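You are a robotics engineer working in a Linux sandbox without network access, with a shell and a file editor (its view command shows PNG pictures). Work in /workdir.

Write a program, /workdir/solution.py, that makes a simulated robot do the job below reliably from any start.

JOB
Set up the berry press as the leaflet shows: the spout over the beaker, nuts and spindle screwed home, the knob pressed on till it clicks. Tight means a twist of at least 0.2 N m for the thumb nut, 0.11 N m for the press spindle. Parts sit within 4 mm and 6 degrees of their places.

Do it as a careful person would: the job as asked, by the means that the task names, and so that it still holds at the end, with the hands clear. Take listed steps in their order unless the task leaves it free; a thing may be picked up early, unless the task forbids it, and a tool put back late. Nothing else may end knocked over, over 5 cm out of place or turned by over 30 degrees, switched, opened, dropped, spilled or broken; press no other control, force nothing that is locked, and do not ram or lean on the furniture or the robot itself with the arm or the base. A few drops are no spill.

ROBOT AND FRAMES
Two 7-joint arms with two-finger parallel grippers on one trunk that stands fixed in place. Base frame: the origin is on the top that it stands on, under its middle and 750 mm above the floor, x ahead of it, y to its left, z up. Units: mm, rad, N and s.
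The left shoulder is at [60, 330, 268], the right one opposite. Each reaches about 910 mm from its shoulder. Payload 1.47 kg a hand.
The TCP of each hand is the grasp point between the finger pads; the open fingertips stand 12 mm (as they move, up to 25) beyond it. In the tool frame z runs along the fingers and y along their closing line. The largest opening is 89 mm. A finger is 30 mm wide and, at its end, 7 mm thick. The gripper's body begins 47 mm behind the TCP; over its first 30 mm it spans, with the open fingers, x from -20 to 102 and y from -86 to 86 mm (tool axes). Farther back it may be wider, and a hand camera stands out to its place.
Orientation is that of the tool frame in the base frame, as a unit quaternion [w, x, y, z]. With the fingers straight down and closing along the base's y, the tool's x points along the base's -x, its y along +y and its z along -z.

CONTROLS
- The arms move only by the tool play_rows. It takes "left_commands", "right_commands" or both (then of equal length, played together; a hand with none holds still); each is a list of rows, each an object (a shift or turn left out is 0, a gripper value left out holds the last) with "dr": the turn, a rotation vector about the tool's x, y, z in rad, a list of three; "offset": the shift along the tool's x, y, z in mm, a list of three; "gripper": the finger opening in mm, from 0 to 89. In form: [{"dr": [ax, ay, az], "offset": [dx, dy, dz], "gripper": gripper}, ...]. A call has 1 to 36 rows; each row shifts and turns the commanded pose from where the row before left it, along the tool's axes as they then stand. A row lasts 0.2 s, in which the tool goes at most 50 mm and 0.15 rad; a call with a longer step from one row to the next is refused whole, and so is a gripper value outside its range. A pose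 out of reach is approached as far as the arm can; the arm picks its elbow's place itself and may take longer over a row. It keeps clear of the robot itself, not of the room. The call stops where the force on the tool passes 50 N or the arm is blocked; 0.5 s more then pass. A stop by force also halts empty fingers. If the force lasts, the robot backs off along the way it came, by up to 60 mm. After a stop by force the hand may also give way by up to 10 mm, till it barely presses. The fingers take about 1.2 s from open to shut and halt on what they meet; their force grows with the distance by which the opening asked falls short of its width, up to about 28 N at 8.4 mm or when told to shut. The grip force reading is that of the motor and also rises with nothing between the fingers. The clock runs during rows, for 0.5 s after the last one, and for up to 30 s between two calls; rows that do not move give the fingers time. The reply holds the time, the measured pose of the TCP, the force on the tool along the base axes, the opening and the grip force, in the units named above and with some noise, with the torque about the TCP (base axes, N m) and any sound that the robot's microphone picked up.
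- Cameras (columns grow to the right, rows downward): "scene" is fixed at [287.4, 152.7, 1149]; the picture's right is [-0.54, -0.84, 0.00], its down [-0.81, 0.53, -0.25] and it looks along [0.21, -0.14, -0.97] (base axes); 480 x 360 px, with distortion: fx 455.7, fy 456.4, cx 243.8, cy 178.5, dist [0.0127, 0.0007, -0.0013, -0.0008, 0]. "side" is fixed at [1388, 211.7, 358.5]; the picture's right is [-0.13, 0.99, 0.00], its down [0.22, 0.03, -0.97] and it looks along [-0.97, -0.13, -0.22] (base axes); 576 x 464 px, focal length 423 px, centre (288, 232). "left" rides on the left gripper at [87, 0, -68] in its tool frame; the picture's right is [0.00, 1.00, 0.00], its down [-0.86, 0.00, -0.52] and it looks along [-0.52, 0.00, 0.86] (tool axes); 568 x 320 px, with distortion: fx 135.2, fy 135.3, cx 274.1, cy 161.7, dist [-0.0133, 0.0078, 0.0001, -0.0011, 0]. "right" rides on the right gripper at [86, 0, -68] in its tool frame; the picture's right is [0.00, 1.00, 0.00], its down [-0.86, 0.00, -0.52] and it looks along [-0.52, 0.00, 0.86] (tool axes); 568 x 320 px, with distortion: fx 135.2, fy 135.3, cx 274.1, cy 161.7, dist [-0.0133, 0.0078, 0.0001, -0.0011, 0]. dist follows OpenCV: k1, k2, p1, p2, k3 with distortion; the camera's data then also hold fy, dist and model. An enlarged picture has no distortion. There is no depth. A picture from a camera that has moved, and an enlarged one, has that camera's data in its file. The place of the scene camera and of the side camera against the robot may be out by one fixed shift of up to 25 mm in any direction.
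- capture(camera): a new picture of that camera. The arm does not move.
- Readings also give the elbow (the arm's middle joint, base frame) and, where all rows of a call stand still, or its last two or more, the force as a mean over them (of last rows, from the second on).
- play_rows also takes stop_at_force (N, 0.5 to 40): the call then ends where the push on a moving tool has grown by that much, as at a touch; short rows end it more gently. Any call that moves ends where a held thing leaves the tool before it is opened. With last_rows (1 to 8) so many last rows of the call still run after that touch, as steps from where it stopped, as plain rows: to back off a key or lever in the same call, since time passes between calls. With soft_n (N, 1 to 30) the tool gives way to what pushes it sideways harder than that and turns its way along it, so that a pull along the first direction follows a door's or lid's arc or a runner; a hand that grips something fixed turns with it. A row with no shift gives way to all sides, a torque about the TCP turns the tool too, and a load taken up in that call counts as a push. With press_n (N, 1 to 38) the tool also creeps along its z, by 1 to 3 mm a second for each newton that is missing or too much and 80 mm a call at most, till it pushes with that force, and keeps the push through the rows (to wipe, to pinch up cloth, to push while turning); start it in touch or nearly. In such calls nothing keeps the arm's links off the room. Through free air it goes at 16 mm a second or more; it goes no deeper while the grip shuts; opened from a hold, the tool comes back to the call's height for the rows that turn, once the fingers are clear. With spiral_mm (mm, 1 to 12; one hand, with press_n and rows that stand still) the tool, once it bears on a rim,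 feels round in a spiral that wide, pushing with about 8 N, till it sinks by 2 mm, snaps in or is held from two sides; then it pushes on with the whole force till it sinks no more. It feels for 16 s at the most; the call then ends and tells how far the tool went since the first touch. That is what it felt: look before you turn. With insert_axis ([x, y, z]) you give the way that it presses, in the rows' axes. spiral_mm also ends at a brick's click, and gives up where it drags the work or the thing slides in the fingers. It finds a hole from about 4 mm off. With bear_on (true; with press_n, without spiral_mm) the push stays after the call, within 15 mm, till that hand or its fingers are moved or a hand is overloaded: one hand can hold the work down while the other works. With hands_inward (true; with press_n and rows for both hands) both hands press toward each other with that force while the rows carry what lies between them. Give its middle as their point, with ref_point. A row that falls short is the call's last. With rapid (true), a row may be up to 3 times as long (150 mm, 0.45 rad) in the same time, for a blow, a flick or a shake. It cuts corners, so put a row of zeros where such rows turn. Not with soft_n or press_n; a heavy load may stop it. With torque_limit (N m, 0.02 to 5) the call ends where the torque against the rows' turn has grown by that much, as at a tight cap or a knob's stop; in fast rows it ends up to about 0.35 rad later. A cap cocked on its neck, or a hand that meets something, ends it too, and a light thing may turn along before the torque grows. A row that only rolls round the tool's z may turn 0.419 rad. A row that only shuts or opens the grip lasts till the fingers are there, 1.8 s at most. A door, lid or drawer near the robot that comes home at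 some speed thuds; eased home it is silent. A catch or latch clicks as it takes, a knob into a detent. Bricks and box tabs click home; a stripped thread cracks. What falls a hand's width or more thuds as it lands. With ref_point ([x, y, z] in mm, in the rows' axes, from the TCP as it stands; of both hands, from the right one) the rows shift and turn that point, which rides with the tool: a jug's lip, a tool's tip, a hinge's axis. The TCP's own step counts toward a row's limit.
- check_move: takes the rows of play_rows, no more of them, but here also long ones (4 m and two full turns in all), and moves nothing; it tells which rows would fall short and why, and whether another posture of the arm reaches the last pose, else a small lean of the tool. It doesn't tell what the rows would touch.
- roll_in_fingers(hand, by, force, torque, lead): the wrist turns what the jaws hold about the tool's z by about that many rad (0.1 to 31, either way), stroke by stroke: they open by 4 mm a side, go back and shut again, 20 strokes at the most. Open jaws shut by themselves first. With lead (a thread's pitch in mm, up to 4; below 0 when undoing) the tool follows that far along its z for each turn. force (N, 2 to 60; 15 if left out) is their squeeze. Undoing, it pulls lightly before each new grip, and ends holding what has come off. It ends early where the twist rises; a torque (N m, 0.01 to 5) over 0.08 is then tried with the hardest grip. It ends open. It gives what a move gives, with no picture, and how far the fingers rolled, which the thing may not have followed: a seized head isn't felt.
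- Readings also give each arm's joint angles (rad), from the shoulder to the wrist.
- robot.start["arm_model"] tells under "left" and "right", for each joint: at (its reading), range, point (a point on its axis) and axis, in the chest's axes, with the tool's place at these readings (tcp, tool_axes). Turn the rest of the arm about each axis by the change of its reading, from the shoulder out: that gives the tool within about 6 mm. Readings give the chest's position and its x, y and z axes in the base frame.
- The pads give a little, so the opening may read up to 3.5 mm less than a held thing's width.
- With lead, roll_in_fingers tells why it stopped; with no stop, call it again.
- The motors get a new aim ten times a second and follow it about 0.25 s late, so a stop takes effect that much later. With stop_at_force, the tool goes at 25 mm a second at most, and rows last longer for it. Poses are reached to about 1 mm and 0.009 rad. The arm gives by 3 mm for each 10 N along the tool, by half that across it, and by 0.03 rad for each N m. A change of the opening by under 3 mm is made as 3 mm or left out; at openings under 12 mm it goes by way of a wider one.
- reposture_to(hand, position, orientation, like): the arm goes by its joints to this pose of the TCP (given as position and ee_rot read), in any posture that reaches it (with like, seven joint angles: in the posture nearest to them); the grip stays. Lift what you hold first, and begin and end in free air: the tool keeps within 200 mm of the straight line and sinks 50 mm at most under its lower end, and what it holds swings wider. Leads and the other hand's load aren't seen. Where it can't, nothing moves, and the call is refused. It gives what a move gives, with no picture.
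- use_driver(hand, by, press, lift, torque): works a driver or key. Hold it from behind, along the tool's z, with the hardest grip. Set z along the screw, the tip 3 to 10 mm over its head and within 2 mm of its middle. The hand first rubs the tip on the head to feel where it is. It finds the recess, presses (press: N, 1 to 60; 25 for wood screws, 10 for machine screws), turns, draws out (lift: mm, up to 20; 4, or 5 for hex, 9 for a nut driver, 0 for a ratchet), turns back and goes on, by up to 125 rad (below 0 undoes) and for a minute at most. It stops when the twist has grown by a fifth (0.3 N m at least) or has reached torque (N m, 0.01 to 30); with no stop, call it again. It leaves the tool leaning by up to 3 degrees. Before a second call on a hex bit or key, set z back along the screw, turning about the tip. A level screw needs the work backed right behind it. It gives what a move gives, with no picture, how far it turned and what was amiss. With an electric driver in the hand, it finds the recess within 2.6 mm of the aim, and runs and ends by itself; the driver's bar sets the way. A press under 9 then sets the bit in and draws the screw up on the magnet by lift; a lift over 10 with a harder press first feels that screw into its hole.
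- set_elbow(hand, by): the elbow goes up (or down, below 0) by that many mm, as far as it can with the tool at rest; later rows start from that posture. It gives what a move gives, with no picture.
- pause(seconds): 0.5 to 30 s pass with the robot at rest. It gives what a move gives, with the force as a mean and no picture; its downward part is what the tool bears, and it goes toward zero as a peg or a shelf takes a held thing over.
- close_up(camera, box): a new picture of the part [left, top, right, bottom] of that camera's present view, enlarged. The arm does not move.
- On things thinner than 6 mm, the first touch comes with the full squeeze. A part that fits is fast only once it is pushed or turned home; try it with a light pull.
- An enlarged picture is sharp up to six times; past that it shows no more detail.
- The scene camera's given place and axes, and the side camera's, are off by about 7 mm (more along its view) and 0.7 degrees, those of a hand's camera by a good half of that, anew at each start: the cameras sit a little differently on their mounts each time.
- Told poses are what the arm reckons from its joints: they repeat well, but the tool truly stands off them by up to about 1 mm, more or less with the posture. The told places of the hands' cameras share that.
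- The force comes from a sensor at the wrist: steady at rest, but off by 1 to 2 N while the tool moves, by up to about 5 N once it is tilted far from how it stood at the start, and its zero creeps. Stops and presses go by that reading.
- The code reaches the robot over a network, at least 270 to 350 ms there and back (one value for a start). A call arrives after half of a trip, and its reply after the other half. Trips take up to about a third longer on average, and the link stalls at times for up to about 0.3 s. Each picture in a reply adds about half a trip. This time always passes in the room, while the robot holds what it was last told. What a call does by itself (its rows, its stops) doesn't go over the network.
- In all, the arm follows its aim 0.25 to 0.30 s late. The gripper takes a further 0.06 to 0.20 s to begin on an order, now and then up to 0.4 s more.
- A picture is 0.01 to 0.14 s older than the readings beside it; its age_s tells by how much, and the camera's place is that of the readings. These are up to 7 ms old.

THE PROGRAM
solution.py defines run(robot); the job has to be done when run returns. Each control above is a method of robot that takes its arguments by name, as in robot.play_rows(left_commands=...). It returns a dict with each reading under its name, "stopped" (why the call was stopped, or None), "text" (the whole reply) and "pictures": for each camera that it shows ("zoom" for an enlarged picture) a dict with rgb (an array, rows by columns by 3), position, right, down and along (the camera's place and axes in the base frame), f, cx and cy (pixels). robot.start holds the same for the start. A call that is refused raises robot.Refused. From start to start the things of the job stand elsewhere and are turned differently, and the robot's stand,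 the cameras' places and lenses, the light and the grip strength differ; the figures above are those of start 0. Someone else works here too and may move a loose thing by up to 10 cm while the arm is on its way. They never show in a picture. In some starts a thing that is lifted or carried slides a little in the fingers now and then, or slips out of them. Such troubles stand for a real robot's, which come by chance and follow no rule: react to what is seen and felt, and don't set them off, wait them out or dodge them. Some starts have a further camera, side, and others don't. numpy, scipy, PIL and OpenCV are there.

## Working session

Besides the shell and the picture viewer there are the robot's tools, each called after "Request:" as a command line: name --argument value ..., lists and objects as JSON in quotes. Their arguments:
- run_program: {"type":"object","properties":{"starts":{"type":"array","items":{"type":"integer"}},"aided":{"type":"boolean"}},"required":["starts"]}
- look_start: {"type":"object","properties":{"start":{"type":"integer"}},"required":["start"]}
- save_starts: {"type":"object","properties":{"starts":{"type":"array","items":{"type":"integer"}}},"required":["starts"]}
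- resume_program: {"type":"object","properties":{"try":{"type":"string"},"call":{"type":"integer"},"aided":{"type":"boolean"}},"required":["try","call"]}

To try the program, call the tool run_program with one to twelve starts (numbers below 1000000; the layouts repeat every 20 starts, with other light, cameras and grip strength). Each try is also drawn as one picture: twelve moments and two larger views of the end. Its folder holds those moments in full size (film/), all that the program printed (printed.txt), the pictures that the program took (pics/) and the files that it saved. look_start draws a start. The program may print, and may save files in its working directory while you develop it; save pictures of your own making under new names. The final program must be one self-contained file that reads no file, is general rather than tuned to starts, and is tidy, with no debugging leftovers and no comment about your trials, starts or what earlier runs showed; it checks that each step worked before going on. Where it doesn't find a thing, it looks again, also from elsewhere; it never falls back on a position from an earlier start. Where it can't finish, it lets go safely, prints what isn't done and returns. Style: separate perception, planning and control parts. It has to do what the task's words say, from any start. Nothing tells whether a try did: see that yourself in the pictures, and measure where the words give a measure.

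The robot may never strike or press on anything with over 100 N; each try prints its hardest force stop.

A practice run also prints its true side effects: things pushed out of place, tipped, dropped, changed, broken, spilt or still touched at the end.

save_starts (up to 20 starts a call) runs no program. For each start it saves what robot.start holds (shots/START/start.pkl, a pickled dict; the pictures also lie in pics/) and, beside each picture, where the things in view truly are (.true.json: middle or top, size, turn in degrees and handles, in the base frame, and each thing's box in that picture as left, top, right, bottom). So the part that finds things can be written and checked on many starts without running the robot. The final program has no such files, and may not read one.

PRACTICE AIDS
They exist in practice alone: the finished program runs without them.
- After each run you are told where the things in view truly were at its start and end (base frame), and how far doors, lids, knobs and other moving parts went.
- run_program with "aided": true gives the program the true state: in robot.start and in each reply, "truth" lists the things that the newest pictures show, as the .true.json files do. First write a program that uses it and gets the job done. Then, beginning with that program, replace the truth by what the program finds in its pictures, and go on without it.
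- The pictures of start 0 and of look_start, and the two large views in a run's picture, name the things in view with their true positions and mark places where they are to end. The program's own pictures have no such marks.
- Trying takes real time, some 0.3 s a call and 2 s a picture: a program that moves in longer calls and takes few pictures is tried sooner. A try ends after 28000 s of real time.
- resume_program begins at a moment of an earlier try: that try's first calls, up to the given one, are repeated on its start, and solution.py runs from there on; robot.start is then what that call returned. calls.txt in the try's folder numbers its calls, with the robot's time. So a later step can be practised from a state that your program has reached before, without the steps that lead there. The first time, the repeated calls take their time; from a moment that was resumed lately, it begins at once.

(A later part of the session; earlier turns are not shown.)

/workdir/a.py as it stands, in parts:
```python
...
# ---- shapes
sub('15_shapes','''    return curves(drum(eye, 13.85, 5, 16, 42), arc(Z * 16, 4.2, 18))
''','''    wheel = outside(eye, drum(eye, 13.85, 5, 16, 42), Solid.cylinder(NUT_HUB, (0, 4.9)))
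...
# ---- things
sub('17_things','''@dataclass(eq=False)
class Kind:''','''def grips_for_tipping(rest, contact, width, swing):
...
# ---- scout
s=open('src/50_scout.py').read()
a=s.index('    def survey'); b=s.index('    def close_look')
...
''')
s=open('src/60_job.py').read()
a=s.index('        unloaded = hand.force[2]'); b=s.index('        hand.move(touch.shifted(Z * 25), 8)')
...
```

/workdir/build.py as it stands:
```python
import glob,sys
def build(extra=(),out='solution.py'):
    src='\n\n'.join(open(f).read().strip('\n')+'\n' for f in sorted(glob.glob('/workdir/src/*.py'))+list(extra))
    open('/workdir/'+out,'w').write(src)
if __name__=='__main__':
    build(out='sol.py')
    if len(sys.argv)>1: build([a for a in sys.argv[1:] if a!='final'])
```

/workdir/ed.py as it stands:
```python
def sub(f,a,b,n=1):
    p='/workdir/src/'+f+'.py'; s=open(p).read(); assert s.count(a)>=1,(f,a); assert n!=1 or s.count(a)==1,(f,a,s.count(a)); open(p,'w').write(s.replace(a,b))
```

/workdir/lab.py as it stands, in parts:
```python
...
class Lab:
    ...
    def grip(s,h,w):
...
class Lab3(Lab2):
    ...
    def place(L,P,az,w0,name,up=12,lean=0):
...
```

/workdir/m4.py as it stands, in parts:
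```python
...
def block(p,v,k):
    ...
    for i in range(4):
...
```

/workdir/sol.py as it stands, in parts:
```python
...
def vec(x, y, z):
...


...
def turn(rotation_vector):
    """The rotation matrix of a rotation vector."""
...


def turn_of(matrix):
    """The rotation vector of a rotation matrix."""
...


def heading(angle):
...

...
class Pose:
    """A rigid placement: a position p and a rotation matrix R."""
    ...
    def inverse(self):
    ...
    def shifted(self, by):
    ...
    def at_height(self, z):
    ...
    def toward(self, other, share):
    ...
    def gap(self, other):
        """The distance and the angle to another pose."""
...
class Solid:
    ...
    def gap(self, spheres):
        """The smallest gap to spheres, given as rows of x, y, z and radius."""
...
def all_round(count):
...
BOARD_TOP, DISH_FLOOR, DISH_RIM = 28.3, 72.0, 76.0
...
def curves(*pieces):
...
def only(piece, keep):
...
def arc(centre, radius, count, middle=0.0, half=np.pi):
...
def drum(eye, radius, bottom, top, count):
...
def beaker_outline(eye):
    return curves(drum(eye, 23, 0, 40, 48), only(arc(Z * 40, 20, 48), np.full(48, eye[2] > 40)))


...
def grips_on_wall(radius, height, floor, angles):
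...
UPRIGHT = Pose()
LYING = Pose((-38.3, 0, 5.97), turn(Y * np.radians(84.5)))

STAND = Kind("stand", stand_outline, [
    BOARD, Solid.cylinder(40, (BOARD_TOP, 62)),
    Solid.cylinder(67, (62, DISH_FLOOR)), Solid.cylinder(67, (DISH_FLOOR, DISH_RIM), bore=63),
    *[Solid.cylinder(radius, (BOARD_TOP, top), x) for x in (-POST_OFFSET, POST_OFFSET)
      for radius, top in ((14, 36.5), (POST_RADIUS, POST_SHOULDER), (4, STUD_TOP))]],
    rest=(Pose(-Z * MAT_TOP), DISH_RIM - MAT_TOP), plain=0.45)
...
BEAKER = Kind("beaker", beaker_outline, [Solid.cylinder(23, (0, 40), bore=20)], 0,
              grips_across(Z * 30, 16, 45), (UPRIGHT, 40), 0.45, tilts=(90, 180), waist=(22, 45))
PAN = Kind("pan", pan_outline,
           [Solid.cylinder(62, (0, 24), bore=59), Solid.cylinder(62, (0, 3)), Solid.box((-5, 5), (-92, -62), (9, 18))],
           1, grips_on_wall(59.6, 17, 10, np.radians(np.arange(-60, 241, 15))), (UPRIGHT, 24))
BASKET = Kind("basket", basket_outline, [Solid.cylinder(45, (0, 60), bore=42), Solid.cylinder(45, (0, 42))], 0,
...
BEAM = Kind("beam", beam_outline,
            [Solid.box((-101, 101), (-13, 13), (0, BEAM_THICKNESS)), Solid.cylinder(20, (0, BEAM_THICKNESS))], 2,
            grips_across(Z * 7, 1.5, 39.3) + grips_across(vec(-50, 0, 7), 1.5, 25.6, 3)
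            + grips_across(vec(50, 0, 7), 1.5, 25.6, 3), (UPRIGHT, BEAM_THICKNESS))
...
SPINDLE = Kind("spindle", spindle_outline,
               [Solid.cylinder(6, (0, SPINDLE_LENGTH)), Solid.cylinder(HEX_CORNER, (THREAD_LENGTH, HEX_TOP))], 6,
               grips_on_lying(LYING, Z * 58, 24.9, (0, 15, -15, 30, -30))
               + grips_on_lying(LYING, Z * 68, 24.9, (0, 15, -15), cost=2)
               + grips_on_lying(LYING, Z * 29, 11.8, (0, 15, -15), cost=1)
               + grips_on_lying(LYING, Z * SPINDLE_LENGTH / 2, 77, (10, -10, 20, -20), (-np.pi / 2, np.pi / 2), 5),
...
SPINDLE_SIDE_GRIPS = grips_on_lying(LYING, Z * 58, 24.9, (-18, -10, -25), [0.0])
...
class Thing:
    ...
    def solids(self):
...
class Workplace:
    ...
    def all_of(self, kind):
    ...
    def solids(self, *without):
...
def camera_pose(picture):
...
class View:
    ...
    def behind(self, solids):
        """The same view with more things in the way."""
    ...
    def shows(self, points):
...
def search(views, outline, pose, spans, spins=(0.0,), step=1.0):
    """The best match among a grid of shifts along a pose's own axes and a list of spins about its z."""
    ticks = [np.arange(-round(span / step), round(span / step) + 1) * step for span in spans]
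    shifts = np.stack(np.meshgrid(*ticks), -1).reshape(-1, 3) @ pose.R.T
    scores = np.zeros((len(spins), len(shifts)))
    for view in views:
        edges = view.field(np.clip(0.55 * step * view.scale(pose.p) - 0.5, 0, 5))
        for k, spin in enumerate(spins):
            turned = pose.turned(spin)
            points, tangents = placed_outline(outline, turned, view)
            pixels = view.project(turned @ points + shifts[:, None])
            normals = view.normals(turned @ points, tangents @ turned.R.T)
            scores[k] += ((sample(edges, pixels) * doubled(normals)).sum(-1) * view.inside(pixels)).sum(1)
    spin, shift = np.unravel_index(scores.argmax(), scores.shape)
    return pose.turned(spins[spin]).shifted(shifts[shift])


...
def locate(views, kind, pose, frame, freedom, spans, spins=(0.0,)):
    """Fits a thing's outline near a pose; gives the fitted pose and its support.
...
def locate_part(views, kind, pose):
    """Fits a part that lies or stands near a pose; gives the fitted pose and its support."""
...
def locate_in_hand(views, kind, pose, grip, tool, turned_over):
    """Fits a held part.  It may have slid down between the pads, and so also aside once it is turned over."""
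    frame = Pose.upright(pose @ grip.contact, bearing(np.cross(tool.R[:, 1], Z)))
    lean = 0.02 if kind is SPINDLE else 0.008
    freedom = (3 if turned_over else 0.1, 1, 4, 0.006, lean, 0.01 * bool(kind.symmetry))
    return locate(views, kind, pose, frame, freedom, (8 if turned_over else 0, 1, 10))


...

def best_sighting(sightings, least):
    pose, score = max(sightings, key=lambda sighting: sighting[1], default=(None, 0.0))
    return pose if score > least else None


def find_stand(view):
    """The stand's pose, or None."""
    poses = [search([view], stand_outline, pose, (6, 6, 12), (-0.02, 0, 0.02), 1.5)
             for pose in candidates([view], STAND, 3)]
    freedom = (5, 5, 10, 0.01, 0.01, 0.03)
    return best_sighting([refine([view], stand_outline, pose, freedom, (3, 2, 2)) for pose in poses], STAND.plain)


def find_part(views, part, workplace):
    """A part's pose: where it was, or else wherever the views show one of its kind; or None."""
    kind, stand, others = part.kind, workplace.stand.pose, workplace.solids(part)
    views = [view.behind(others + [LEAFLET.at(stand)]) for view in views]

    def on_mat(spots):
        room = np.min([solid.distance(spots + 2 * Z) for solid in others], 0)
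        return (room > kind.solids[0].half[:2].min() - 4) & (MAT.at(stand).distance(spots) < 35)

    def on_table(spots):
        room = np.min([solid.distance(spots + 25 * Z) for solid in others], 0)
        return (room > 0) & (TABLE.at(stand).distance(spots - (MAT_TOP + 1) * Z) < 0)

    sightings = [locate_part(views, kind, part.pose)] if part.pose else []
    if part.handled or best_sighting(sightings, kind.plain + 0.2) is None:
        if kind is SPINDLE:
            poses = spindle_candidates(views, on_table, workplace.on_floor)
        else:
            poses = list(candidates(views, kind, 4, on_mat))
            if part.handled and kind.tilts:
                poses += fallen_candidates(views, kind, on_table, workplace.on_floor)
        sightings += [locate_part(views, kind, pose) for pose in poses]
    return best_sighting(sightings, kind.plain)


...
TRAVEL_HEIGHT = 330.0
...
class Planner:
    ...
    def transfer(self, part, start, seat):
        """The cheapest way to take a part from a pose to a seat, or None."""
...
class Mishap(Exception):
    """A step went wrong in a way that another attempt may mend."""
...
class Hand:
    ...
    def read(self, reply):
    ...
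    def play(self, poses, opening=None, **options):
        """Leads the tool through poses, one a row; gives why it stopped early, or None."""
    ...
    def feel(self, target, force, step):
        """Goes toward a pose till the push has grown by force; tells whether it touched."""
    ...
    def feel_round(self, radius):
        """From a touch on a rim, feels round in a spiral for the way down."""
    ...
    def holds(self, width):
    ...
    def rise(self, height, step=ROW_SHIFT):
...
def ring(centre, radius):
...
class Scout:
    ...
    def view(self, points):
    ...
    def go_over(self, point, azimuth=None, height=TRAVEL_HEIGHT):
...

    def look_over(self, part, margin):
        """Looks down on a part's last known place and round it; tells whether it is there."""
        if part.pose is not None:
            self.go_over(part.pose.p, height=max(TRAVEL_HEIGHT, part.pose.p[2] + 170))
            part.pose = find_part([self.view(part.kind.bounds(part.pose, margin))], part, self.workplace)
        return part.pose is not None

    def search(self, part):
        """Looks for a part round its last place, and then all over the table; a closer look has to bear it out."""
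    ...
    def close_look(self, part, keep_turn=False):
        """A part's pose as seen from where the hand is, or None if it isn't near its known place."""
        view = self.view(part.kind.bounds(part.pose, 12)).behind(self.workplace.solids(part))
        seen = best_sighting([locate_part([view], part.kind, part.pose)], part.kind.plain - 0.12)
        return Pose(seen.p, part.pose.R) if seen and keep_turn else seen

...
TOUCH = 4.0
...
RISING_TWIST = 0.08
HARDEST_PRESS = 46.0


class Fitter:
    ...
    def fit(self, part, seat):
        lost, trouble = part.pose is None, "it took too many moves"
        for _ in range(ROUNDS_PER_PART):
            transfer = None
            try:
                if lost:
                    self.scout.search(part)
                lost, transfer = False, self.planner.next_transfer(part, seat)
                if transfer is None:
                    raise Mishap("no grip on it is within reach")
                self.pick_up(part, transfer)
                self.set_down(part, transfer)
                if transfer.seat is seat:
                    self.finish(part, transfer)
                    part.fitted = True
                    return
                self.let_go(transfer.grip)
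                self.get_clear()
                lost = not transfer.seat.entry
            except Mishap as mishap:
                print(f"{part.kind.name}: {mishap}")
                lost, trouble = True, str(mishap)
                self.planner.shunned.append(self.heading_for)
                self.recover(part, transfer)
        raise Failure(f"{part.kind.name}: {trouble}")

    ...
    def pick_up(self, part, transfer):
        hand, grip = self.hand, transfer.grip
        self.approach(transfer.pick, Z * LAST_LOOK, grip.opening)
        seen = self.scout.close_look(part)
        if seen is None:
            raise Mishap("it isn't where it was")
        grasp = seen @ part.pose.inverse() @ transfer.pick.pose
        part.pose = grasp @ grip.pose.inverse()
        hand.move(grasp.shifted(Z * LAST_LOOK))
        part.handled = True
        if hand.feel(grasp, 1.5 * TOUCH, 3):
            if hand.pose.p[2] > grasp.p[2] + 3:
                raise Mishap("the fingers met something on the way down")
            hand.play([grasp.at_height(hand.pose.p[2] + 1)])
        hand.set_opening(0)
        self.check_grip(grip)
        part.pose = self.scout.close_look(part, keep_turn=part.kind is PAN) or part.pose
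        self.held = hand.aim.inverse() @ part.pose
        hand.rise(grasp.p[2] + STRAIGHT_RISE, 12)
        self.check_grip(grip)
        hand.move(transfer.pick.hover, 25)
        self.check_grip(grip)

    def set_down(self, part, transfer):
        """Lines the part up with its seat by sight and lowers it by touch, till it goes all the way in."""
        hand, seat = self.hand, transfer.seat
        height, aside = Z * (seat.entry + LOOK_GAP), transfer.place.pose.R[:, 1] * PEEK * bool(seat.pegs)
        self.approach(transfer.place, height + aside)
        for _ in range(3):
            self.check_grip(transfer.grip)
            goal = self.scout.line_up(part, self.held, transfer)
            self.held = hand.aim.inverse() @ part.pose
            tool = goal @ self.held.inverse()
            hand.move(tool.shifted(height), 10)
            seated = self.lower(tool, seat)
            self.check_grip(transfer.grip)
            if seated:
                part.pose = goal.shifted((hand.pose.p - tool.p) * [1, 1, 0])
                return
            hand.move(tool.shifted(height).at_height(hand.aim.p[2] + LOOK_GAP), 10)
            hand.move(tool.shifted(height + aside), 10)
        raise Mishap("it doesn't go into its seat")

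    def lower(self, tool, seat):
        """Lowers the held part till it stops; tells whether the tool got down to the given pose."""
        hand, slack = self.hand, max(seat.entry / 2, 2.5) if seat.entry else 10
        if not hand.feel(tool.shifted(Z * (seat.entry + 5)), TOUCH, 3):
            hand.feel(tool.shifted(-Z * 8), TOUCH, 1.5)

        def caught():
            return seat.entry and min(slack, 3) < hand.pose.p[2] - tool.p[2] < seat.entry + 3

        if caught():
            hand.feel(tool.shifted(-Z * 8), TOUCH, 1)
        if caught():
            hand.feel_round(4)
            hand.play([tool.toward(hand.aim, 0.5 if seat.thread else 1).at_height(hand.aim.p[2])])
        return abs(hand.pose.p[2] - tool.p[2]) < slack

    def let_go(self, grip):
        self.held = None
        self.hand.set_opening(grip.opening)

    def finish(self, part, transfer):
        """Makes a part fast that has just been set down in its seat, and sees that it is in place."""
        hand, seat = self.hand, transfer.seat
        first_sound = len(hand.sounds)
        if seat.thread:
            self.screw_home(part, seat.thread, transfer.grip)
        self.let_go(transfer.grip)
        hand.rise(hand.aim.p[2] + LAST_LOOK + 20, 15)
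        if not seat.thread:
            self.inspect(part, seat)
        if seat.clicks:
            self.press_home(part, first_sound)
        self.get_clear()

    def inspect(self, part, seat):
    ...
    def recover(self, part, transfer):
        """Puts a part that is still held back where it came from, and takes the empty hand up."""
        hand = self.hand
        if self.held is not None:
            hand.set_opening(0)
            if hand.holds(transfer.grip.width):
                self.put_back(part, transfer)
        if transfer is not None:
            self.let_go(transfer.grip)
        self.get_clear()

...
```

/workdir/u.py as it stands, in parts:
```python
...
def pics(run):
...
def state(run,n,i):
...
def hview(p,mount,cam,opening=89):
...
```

```bash
cd /workdir && python3 - <<'E'
from ed import sub
# perception
sub('15_shapes','''    return curves(drum(eye, 23, 0, 40, 48), only(arc(Z * 40, 20, 48), np.full(48, eye[2] > 40)))''','''    """It is clear, so the inner edges of its mouth and of its floor show from every side."""
    return curves(drum(eye, 23, 0, 40, 48), arc(Z * 40, 20, 48), arc(Z * 4, 20, 48))''')
sub('17_things','(UPRIGHT, 40), 0.45, tilts=(90, 180), waist=(22, 45))','(UPRIGHT, 40), 0.45, tilts=(90,), waist=(22, 45))')
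sub('17_things','grips_on_wall(59.6, 17, 10, np','grips_on_wall(59.6, 16, 6.5, np')
sub('17_things','''LYING = Pose(''','''BEAKER_REVERSED = Pose(Z * 40, turn(Y * np.pi))
LYING = Pose(''')
sub('20_fit','''    """The best match among a grid of shifts along a pose's own axes and a list of spins about its z."""''','''    """The best match among a grid of shifts along a pose's own axes and a list of spins about its z.

    Of two that match about as well, the one with the smaller shift is taken.
    """''')
sub('20_fit','''    shifts = np.stack(np.meshgrid(*ticks), -1).reshape(-1, 3) @ pose.R.T
''','''    shifts = np.stack(np.meshgrid(*ticks), -1).reshape(-1, 3)
    likelihood = 1 - 0.1 * ((shifts / np.maximum(spans, 3)) ** 2).sum(1)
    shifts = shifts @ pose.R.T
''')
sub('20_fit','np.unravel_index(scores.argmax(), scores.shape)','np.unravel_index((scores * likelihood).argmax(), scores.shape)')
sub('25_find','''    lean = 0.02 if kind is SPINDLE else 0.008
    freedom = (3 if turned_over else 0.1, 1, 4, 0.006, lean, 0.01 * bool(kind.symmetry))
    return locate(views, kind, pose, frame, freedom, (8 if turned_over else 0, 1, 10))''','''    if turned_over:
        return locate(views, kind, pose, frame, (3, 1, 4, 0.002, 0.002, 0.1), (10, 1, 10), (-0.2, -0.1, 0, 0.1, 0.2))
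    return locate(views, kind, pose, frame, (0.1, 1, 4, 0.004, 0.006, 0.01 * bool(kind.symmetry)), (0, 1, 10))''')
sub('25_find','''    sightings = [locate_part(views, kind, part.pose)] if part.pose else []
''','''    sightings = [favoured(locate_part(views, kind, part.pose))] if part.pose else []
''')
sub('25_find','''def best_sighting(''','''def favoured(sighting):
    """What was expected has a head start on its rivals."""
    return sighting[0], sighting[1] * 1.1


def best_sighting(''')
sub('25_find','''def find_stand(view):''','''def stand_motion(view, workplace):
    """How far a view has the stand from where it is taken to be, as a motion in the base frame."""
    stand = workplace.stand.pose
    views = [view.behind(workplace.solids(workplace.stand))]
    pose, score = locate(views, STAND, stand, stand, (4, 4, 0.5, 0, 0, 0.03), (15, 15, 0), np.linspace(-0.1, 0.1, 11))
    return pose.at_height(0) @ stand.inverse() if score > STAND.plain else Pose()


def find_stand(view):''')
sub('50_scout','''    def look_over(self, part, margin):''','''    def follow_stand(self):
        """Sees whether the stand has been shifted, and with it all that is fitted to it."""
        workplace = self.workplace
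        middle = workplace.stand.pose @ vec(0, -25, BOARD_TOP)
        self.go_over(middle, height=TRAVEL_HEIGHT + 20)
        motion = stand_motion(self.view(np.vstack([ring(middle, 150), ring(middle + 170 * Z, 100)])), workplace)
        if np.linalg.norm(motion @ ring(middle, 90) - ring(middle, 90), axis=1).max() > 2:
            for thing in (workplace.stand, *[part for part in workplace.parts if part.fitted]):
                thing.pose = motion @ thing.pose

    def look_over(self, part, margin):''')
sub('50_scout','''        seen = best_sighting([locate_part([view], part.kind, part.pose)], part.kind.plain - 0.12)
        return Pose(seen.p, part.pose.R) if seen and keep_turn else seen''','''        sightings = [favoured(locate_part([view], part.kind, part.pose))]
        if part.kind is BEAKER and part.handled and not keep_turn:
            sightings.append(locate_part([view], BEAKER, part.pose @ BEAKER_REVERSED))
        seen = best_sighting(sightings, part.kind.plain - 0.08)
        return Pose(seen.p, part.pose.R) if seen and keep_turn else seen''')
sub('50_scout','''        """A part's pose as seen from where the hand is, or None if it isn't near its known place."""''','''        """A part's pose as seen from where the hand is, or None if it isn't near its known place.

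        Only from this near and from one side can the beaker's mouth be told from its floor.
        """''')
# job
sub('60_job','''        if seen is None:
            raise Mishap("it isn't where it was")
''','''        if seen is None or seen.gap(part.pose)[1] > np.pi / 2:
            part.pose = seen or part.pose
            raise Mishap("it isn't as it was")
''')
sub('60_job','''        part.pose = self.scout.close_look(part, keep_turn=part.kind is PAN) or part.pose
        self.held = hand.aim.inverse() @ part.pose
        hand.rise(''','''        self.measure_hold(part, grip)
        hand.rise(''')
sub('60_job','''    def set_down(self, part, transfer):''','''    def measure_hold(self, part, grip):
        """Tells how the gripped part sits in the hand.  The pads square the spindle better than a picture shows."""
        hand = self.hand
        part.pose = (hand.pose @ grip.pose.inverse()).at_height(part.pose.p[2])
        self.held = hand.pose.inverse() @ part.pose
        seen = part.kind is not SPINDLE and self.scout.close_look(part, keep_turn=part.kind is not BEAM)
        if seen:
            self.held = hand.aim.inverse() @ seen

    def set_down(self, part, transfer):''')
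sub('60_job',open('src/60_job.py').read().split('    def lower(self, tool, seat):')[1].split('    def let_go')[0],'''
        """Lowers the held part till it stops; tells whether the tool got down to the given pose.

        Small parts that catch on a rim are rubbed round it.  Long ones would tilt in the fingers
        or drag the stand, so they are lifted and tried a little to every side instead.
        """
        hand, small = self.hand, seat.thread or seat.clicks
        slack = max(seat.entry / 2, 2.5) if seat.entry else 10

        def caught():
            return seat.entry and min(slack, 3) < hand.pose.p[2] - tool.p[2] < seat.entry + 5

        if not hand.feel(tool.shifted(Z * (seat.entry + 4)), TOUCH, 3):
            self.enter(tool, seat)
        if caught():
            hand.feel(tool.shifted(-Z * 8), TOUCH, 0.7)
        if caught() and small:
            hand.feel_round(4)
            hand.play([tool.toward(hand.aim, 0.5 if seat.thread else 1).at_height(hand.aim.p[2])])
        for offset in HOPS:
            if small or not caught():
                break
            above = tool.shifted(offset).at_height(max(hand.pose.p[2] + 2, tool.p[2] + seat.entry + 3))
            hand.play([hand.aim.at_height(above.p[2])] * 2 + [above] * 2)
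            self.enter(tool.shifted(offset), seat)
        return -(slack if seat.thread else 7.5) < hand.pose.p[2] - tool.p[2] < slack

    def enter(self, tool, seat):
        """Creeps past the seat's rim, and goes on down to the first touch."""
        if not self.hand.feel(tool.shifted(Z * (seat.entry - 3)), TOUCH, 0.7):
            self.hand.feel(tool.shifted(-Z * 10), TOUCH, 1.5)

''')
sub('60_job','''HARDEST_PRESS = 46.0
''','''HARDEST_PRESS = 46.0
HOPS = [radius * heading(angle) for radius, count in ((1.8, 6), (3.4, 10)) for angle in all_round(count)]
''')
sub('60_job','''            if hand.holds(transfer.grip.width):
                self.put_back''','''            if hand.opening > 1:
                self.put_back''')
sub('60_job','''            try:
                if lost:
                    self.scout.search(part)
''','''            try:
                if bumped:
                    self.scout.follow_stand()
                if lost:
                    self.scout.search(part)
''')
sub('60_job','''        lost, trouble = part.pose is None, "it took too many moves"''','''        lost, bumped, trouble = part.pose is None, False, "it took too many moves"''')
sub('60_job','''                lost, transfer = False, self.planner''','''                lost, bumped, transfer = False, False, self.planner''')
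sub('60_job','''                lost, trouble = True, str(mishap)''','''                lost, bumped, trouble = True, part.handled, str(mishap)''')
E
python3 build.py; cat > t9.py <<'E'
from u import *
import sol
for i in (61,63,64,68,69,70):
    run=f'026_start{i}'; W,P,mount,cam=state(run,7,i)
    r=[(p,camera_pose(p)@cam.inverse()) for p in pics(run)]
    p,tool=[x for x in r if x[1].R[2,2]>-.7 and np.linalg.norm(x[1].p-W.block.pose.p-100*Z)<32][0]; v=hview(p,mount,cam,24.9)
    g=min(SPINDLE_SIDE_GRIPS,key=lambda g:(tool@g.pose.inverse()).tilt); pose=tool@g.pose.inverse(); t=time.time()
    q,s=locate_in_hand([v],SPINDLE,pose,g,tool,True); line=f'{i} {q.p-pose.p} {np.degrees(turn_of(q.R@pose.R.T))} {s:.2f} {time.time()-t:.0f}s'
    W,P,mount,cam=state(run,0,i); b=W.all_of(BEAKER)[0]
    for p,tool in [x for x in r[10:16] if abs(x[1].p[2]-91)<3][:1]:
        v=hview(p,mount,cam,60); line+=' beaker %.2f/%.2f'%(locate_part([v],BEAKER,b.pose)[1],locate_part([v],BEAKER,b.pose@BEAKER_REVERSED)[1])
    print(line)
E
python3 t9.py; (python3 tf.py BEAKER,KNOB 0 1 2 3 4 5 6 7 8 9 > tmp/o1 & python3 tf.py BEAKER,KNOB 10 11 12 13 14 15 16 17 18 19 > tmp/o2; wait; cat tmp/o1 tmp/o2)
```

```text
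61 [-0.12  0.05 -1.59] [-0.    0.01 -6.44] 0.53 0s beaker 0.80/0.50
63 [0.81 0.22 0.19] [-0.    0.    1.42] 0.57 0s beaker 0.01/0.02
64 [ 0.03 -0.17  0.16] [-0.    0.01  1.15] 0.56 0s beaker 0.04/0.04
68 [ 0.06 -0.1  -0.4 ] [-0.    0.    1.33] 0.57 0s beaker 0.84/0.49
69 [-0.1  -0.69 -0.3 ] [-0.01  0.01  2.66] 0.64 0s beaker 0.82/0.54
70 [-0.35 -0.28  2.26] [ 0.01  0.01 -0.59] 0.59 0s beaker 0.82/0.52
0|beaker 1.2 0.0|knob 1.0 0.3 2s  1|beaker 2.0 0.0|knob 1.0 -0.5 2s  2|beaker 1.2 0.0|knob 0.6 0.2 1s  3|beaker 1.6 0.0|knob 1.7 0.1 2s  4|beaker 0.6 0.0|knob 0.7 -0.1 2s  5|beaker 0.3 0.0|knob 0.6 -0.5 1s  6|beaker 0.6 0.0|knob 0.9 -0.3 2s  7|beaker 0.9 0.0|knob 1.8 0.2 1s  8|beaker 0.9 0.0|knob 1.3 -0.2 1s  9|beaker 2.0 0.0|knob 0.4 -0.0 1s  10|beaker 1.5 0.0|knob 2.6 0.6 2s  11|beaker 0.9 0.0|knob 1.2 0.3 2s  12|beaker 0.4 0.0|knob 0.5 -0.2 2s  13|beaker 1.5 0.0|knob 0.4 -0.0 2s  14|beaker 1.0 0.0|knob 0.9 0.3 1s  15|beaker 1.3 0.0|knob 1.1 -0.6 1s  16|beaker 1.3 0.0|knob 0.8 0.3 1s  17|beaker 1.0 0.0|knob 0.5 -0.4 1s  18|beaker 1.0 0.0|knob 0.7 -0.3 2s  19|beaker 0.7 0.0|knob 1.6 0.3 2s  
```

```bash
cd /workdir && python3 build.py x_dbg.py && wc -l src/*.py solution.py && ls
```

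```text
    14 src/00_head.py
   160 src/10_geometry.py
   177 src/15_shapes.py
   261 src/17_things.py
   213 src/20_fit.py
   270 src/25_find.py
   261 src/30_plan.py
   137 src/40_control.py
   134 src/50_scout.py
   292 src/60_job.py
  2043 solution.py
  3962 total
__pycache__
a.py
build.py
dv.py
ed.py
ev.sh
lab.py
m1.py
m2.py
m3.py
m4.py
mont.py
pics
runs
shots
sol.py
solution.py
src
start0
t1.py
t2.py
t3.py
t4.py
t5.py
t6.py
t7.py
t8.py
t9.py
tf.py
tg.py
th.py
tmp
to.py
tp.py
tp2.py
tq.py
ts.py
tv.py
u.py
vis.py
x_dbg.py
x_exp.py
x_gather.py
x_off.py
x_res.py
```

```bash
cd /workdir && cat src/60_job.py
```

```text
# ======================================================================================
# The job: putting the press together
# ======================================================================================

PARKING = -2.1
ROUNDS_PER_PART = 12
TOUCH = 4.0
LOOK_GAP, PEEK = 20.0, 30.0
STROKE_OPENING = 38.0
RISING_TWIST = 0.08
HARDEST_PRESS = 46.0
HOPS = [radius * heading(angle) for radius, count in ((1.8, 6), (3.4, 10)) for angle in all_round(count)]


class Fitter:
    """Brings parts to their seats and makes them fast.  held is the held part's pose in the tool frame."""

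    def __init__(self, hand, planner, scout):
        self.hand, self.planner, self.scout = hand, planner, scout
        self.held, self.heading_for = None, hand.aim

    def fit(self, part, seat):
        lost, bumped, trouble = part.pose is None, False, "it took too many moves"
        for _ in range(ROUNDS_PER_PART):
            transfer = None
            try:
                if bumped:
                    self.scout.follow_stand()
                if lost:
                    self.scout.search(part)
                lost, bumped, transfer = False, False, self.planner.next_transfer(part, seat)
                if transfer is None:
                    raise Mishap("no grip on it is within reach")
                self.pick_up(part, transfer)
                self.set_down(part, transfer)
                if transfer.seat is seat:
                    self.finish(part, transfer)
                    part.fitted = True
                    return
                self.let_go(transfer.grip)
                self.get_clear()
                lost = not transfer.seat.entry
            except Mishap as mishap:
                print(f"{part.kind.name}: {mishap}")
                lost, bumped, trouble = True, part.handled, str(mishap)
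                self.planner.shunned.append(self.heading_for)
                self.recover(part, transfer)
        raise Failure(f"{part.kind.name}: {trouble}")

    def approach(self, visit, offset, opening=None):
        """Goes to a point above a visit's pose, feeling its way where things are near."""
        self.heading_for = visit.pose
        self.hand.travel(visit.hover, visit.joints)
        self.hand.move(visit.pose.shifted(offset).at_height(visit.pose.p[2] + STRAIGHT_RISE), opening=opening)
        if self.hand.feel(visit.pose.shifted(offset), 1.5 * TOUCH, 5):
            raise Mishap("something is in the way")

    def check_grip(self, grip):
        if not self.hand.holds(grip.width):
            raise Mishap("it isn't in the fingers")

    def pick_up(self, part, transfer):
        hand, grip = self.hand, transfer.grip
        self.approach(transfer.pick, Z * LAST_LOOK, grip.opening)
        seen = self.scout.close_look(part)
        if seen is None or seen.gap(part.pose)[1] > np.pi / 2:
            part.pose = seen or part.pose
            raise Mishap("it isn't as it was")
        grasp = seen @ part.pose.inverse() @ transfer.pick.pose
        part.pose = grasp @ grip.pose.inverse()
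        hand.move(grasp.shifted(Z * LAST_LOOK))
        part.handled = True
        if hand.feel(grasp, 1.5 * TOUCH, 3):
            if hand.pose.p[2] > grasp.p[2] + 3:
                raise Mishap("the fingers met something on the way down")
            hand.play([grasp.at_height(hand.pose.p[2] + 1)])
        hand.set_opening(0)
        self.check_grip(grip)
        self.measure_hold(part, grip)
        hand.rise(grasp.p[2] + STRAIGHT_RISE, 12)
        self.check_grip(grip)
        hand.move(transfer.pick.hover, 25)
        self.check_grip(grip)

    def measure_hold(self, part, grip):
        """Tells how the gripped part sits in the hand.  The pads square the spindle better than a picture shows."""
        hand = self.hand
        part.pose = (hand.pose @ grip.pose.inverse()).at_height(part.pose.p[2])
        self.held = hand.pose.inverse() @ part.pose
        seen = part.kind is not SPINDLE and self.scout.close_look(part, keep_turn=part.kind is not BEAM)
        if seen:
            self.held = hand.aim.inverse() @ seen

    def set_down(self, part, transfer):
        """Lines the part up with its seat by sight and lowers it by touch, till it goes all the way in."""
        hand, seat = self.hand, transfer.seat
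        height, aside = Z * (seat.entry + LOOK_GAP), transfer.place.pose.R[:, 1] * PEEK * bool(seat.pegs)
        self.approach(transfer.place, height + aside)
        for _ in range(3):
            self.check_grip(transfer.grip)
            goal = self.scout.line_up(part, self.held, transfer)
            self.held = hand.aim.inverse() @ part.pose
            tool = goal @ self.held.inverse()
            hand.move(tool.shifted(height), 10)
            seated = self.lower(tool, seat)
            self.check_grip(transfer.grip)
            if seated:
                part.pose = goal.shifted((hand.pose.p - tool.p) * [1, 1, 0])
                return
            hand.move(tool.shifted(height).at_height(hand.aim.p[2] + LOOK_GAP), 10)
            hand.move(tool.shifted(height + aside), 10)
        raise Mishap("it doesn't go into its seat")

    def lower(self, tool, seat):
        """Lowers the held part till it stops; tells whether the tool got down to the given pose.

        Small parts that catch on a rim are rubbed round it.  Long ones would tilt in the fingers
        or drag the stand, so they are lifted and tried a little to every side instead.
        """
        hand, small = self.hand, seat.thread or seat.clicks
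        slack = max(seat.entry / 2, 2.5) if seat.entry else 10

        def caught():
            return seat.entry and min(slack, 3) < hand.pose.p[2] - tool.p[2] < seat.entry + 5

        if not hand.feel(tool.shifted(Z * (seat.entry + 4)), TOUCH, 3):
            self.enter(tool, seat)
        if caught():
            hand.feel(tool.shifted(-Z * 8), TOUCH, 0.7)
        if caught() and small:
            hand.feel_round(4)
            hand.play([tool.toward(hand.aim, 0.5 if seat.thread else 1).at_height(hand.aim.p[2])])
        for offset in HOPS:
            if small or not caught():
                break
            above = tool.shifted(offset).at_height(max(hand.pose.p[2] + 2, tool.p[2] + seat.entry + 3))
            hand.play([hand.aim.at_height(above.p[2])] * 2 + [above] * 2)
            self.enter(tool.shifted(offset), seat)
        return -(slack if seat.thread else 7.5) < hand.pose.p[2] - tool.p[2] < slack

    def enter(self, tool, seat):
        """Creeps past the seat's rim, and goes on down to the first touch."""
        if not self.hand.feel(tool.shifted(Z * (seat.entry - 3)), TOUCH, 0.7):
            self.hand.feel(tool.shifted(-Z * 10), TOUCH, 1.5)

    def let_go(self, grip):
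        self.held = None
        self.hand.set_opening(grip.opening)

    def finish(self, part, transfer):
        """Makes a part fast that has just been set down in its seat, and sees that it is in place."""
        hand, seat = self.hand, transfer.seat
        first_sound = len(hand.sounds)
        if seat.thread:
            self.screw_home(part, seat.thread, transfer.grip)
        self.let_go(transfer.grip)
        hand.rise(hand.aim.p[2] + LAST_LOOK + 20, 15)
        if not seat.thread:
            self.inspect(part, seat)
        if seat.clicks:
            self.press_home(part, first_sound)
        self.get_clear()

    def inspect(self, part, seat):
        seen = self.scout.close_look(part, keep_turn=True)
        if seen is None:
            raise Mishap("it isn't to be seen in its seat")
        part.pose = part.pose.shifted((seen.p - part.pose.p) * [1, 1, 0])
        if flat_distance(seen.p, seat.pose.p) > 3.2:
            raise Mishap("it sits off its place")

    def screw_home(self, part, thread, grip):
        """Turns the held part down its thread, stroke by stroke, till it takes the twist."""
        hand, top, sunk = self.hand, part.pose.p[2], 0.0
        self.held = None
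        while sunk < thread.travel + 3 * thread.pitch:
            wrist = hand.joints[6]
            stopped = hand.roll(wrist + WRIST_SWING, thread.pace, part.pose.p, thread.pitch, torque_limit=RISING_TWIST)
            turned = wrist - hand.joints[6]
            sunk += turned * thread.pitch / (2 * np.pi)
            part.pose = part.pose.turned(-turned).at_height(top - min(sunk, thread.travel))
            slack = self.regrip(part, grip)
            if stopped and self.tighten(part.pose.p, slack + thread.torque):
                if sunk < thread.travel - 3.5:
                    raise Failure(f"{part.kind.name}: it jams on its thread")
                part.pose = (hand.aim @ grip.pose.inverse()).at_height(top - thread.travel)
                return
        raise Failure(f"{part.kind.name}: it turns and never gets tight")

    def regrip(self, part, grip):
        """Opens, turns back by sixths of a turn and shuts again; gives the twist that is read with nothing held."""
        hand = self.hand
        hand.set_opening(STROKE_OPENING)
        hand.aim = hand.pose
        hand.play([Pose(part.pose.p + Z * grip.pose.p[2], looking_down(hand.aim.yaw))])
        sixths = np.floor((WRIST_SWING + 0.1 - hand.joints[6]) / (np.pi / 3))
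        hand.roll(-sixths * np.pi / 3, ROW_ROLL, hand.aim.p)
        slack = hand.torque[2]
        hand.set_opening(0)
        self.check_grip(grip)
        return slack

    def tighten(self, centre, twist):
        """Turns on in small steps; tells whether the twist was reached, and read twice in a row."""
        reached = False
        for _ in range(16):
            self.hand.roll(0.01 if reached else 0.035, ROW_ROLL, centre)
            if reached and self.hand.torque[2] >= twist:
                return True
            reached = self.hand.torque[2] >= twist
        return False

    def press_home(self, knob, first_sound):
        """Presses on the knob with the shut fingertips, harder and harder, till it clicks."""
        hand = self.hand
        touch = Pose(knob.pose.p + Z * (KNOB_HEIGHT + finger_reach(0)), looking_down(hand.aim.yaw))
        hand.move(touch.shifted(Z * 25))
        hand.set_opening(0)
        unloaded = hand.force
        hand.feel(touch.shifted(-Z * 6), TOUCH, 2)
        for _ in range(40):
            push = hand.force - unloaded
            if hand.heard_click(first_sound) or push[2] > HARDEST_PRESS or hand.pose.p[2] < touch.p[2] - 8:
                break
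            straightening = 0.25 * push * [1, 1, 0]
            if hand.play([hand.aim.shifted(straightening - Z * (1.5 if push[2] < 38 else 0.8))] * 2):
                break
        hand.move(touch.shifted(Z * 25), 8)
        if not hand.heard_click(first_sound):
            raise Failure("knob: it doesn't click")

    def recover(self, part, transfer):
        """Puts a part that is still held back where it came from, and takes the empty hand up."""
        hand = self.hand
        if self.held is not None:
            hand.set_opening(0)
            if hand.opening > 1:
                self.put_back(part, transfer)
        if transfer is not None:
            self.let_go(transfer.grip)
        self.get_clear()

    def put_back(self, part, transfer):
        hand, pick = self.hand, transfer.pick
        self.get_clear()
        part.pose = pick.pose @ transfer.grip.pose.inverse()
        with suppress(Mishap):
            self.approach(pick, Z * LOOK_GAP)
            hand.feel(pick.pose.shifted(-Z * 5), TOUCH, 2)

    def get_clear(self):
        """Goes straight up, and on to travel height, as far as the arm can."""
        hand = self.hand
        with suppress(Mishap):
            hand.rise(min(hand.aim.p[2] + STRAIGHT_RISE, TRAVEL_HEIGHT + 20), 20)
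        hover, _ = self.planner.hover(hand.aim)
        with suppress(Mishap):
            hand.move(hover or hand.aim.at_height(max(hand.aim.p[2], TRAVEL_HEIGHT)))


def park_other_arm(robot, chest):
    """Takes the right arm out of the way; gives the solids that the left one has to keep clear of."""
    hand, arm = Hand(robot, "right"), Arm(robot.start["arm_model"]["right"], chest)
    parking = Pose(arm.shoulder + 520 * heading(PARKING), looking_down(PARKING)).at_height(450)
    joints = arm.posture(parking)
    hand.rise(400)
    hand.travel(parking, joints)
    upper_arm = [Solid.cylinder(50, (z - 50, z + 50), x, y) for x, y, z, _ in arm.spheres(joints)[:4]]
    return upper_arm + [Solid.cylinder(63, (0, 320), *arm.shoulder[:2]),
                        Solid.cylinder(35, (0, 1200), 25, 0), Solid.cylinder(60, (0, 120), 25, 0)]


def run(robot):
    chest = Pose(robot.start["chest position"], np.array(robot.start["chest axes"], float).T)
    workplace, hand = Workplace(), Hand(robot, "left")
    planner = Planner(Arm(robot.start["arm_model"]["left"], chest), workplace)
    scout = Scout(hand, planner)
    fitter = Fitter(hand, planner, scout)
    steps = leaflet_steps(workplace)
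    try:
        workplace.robot_solids = park_other_arm(robot, chest)
        hand.rise(TRAVEL_HEIGHT)
        scout.measure_stand()
        scout.survey()
        for part, seat in steps:
            fitter.fit(part, seat)
            print(f"{part.kind.name}: in place")
    except (Mishap, Failure, robot.Refused) as trouble:
        print(f"Stopped: {trouble}")
        print("Not done:", ", ".join(part.kind.name for part, _ in steps if not part.fitted))
        hand.set_opening(min(hand.opening + 12, 89))
        fitter.get_clear()
```

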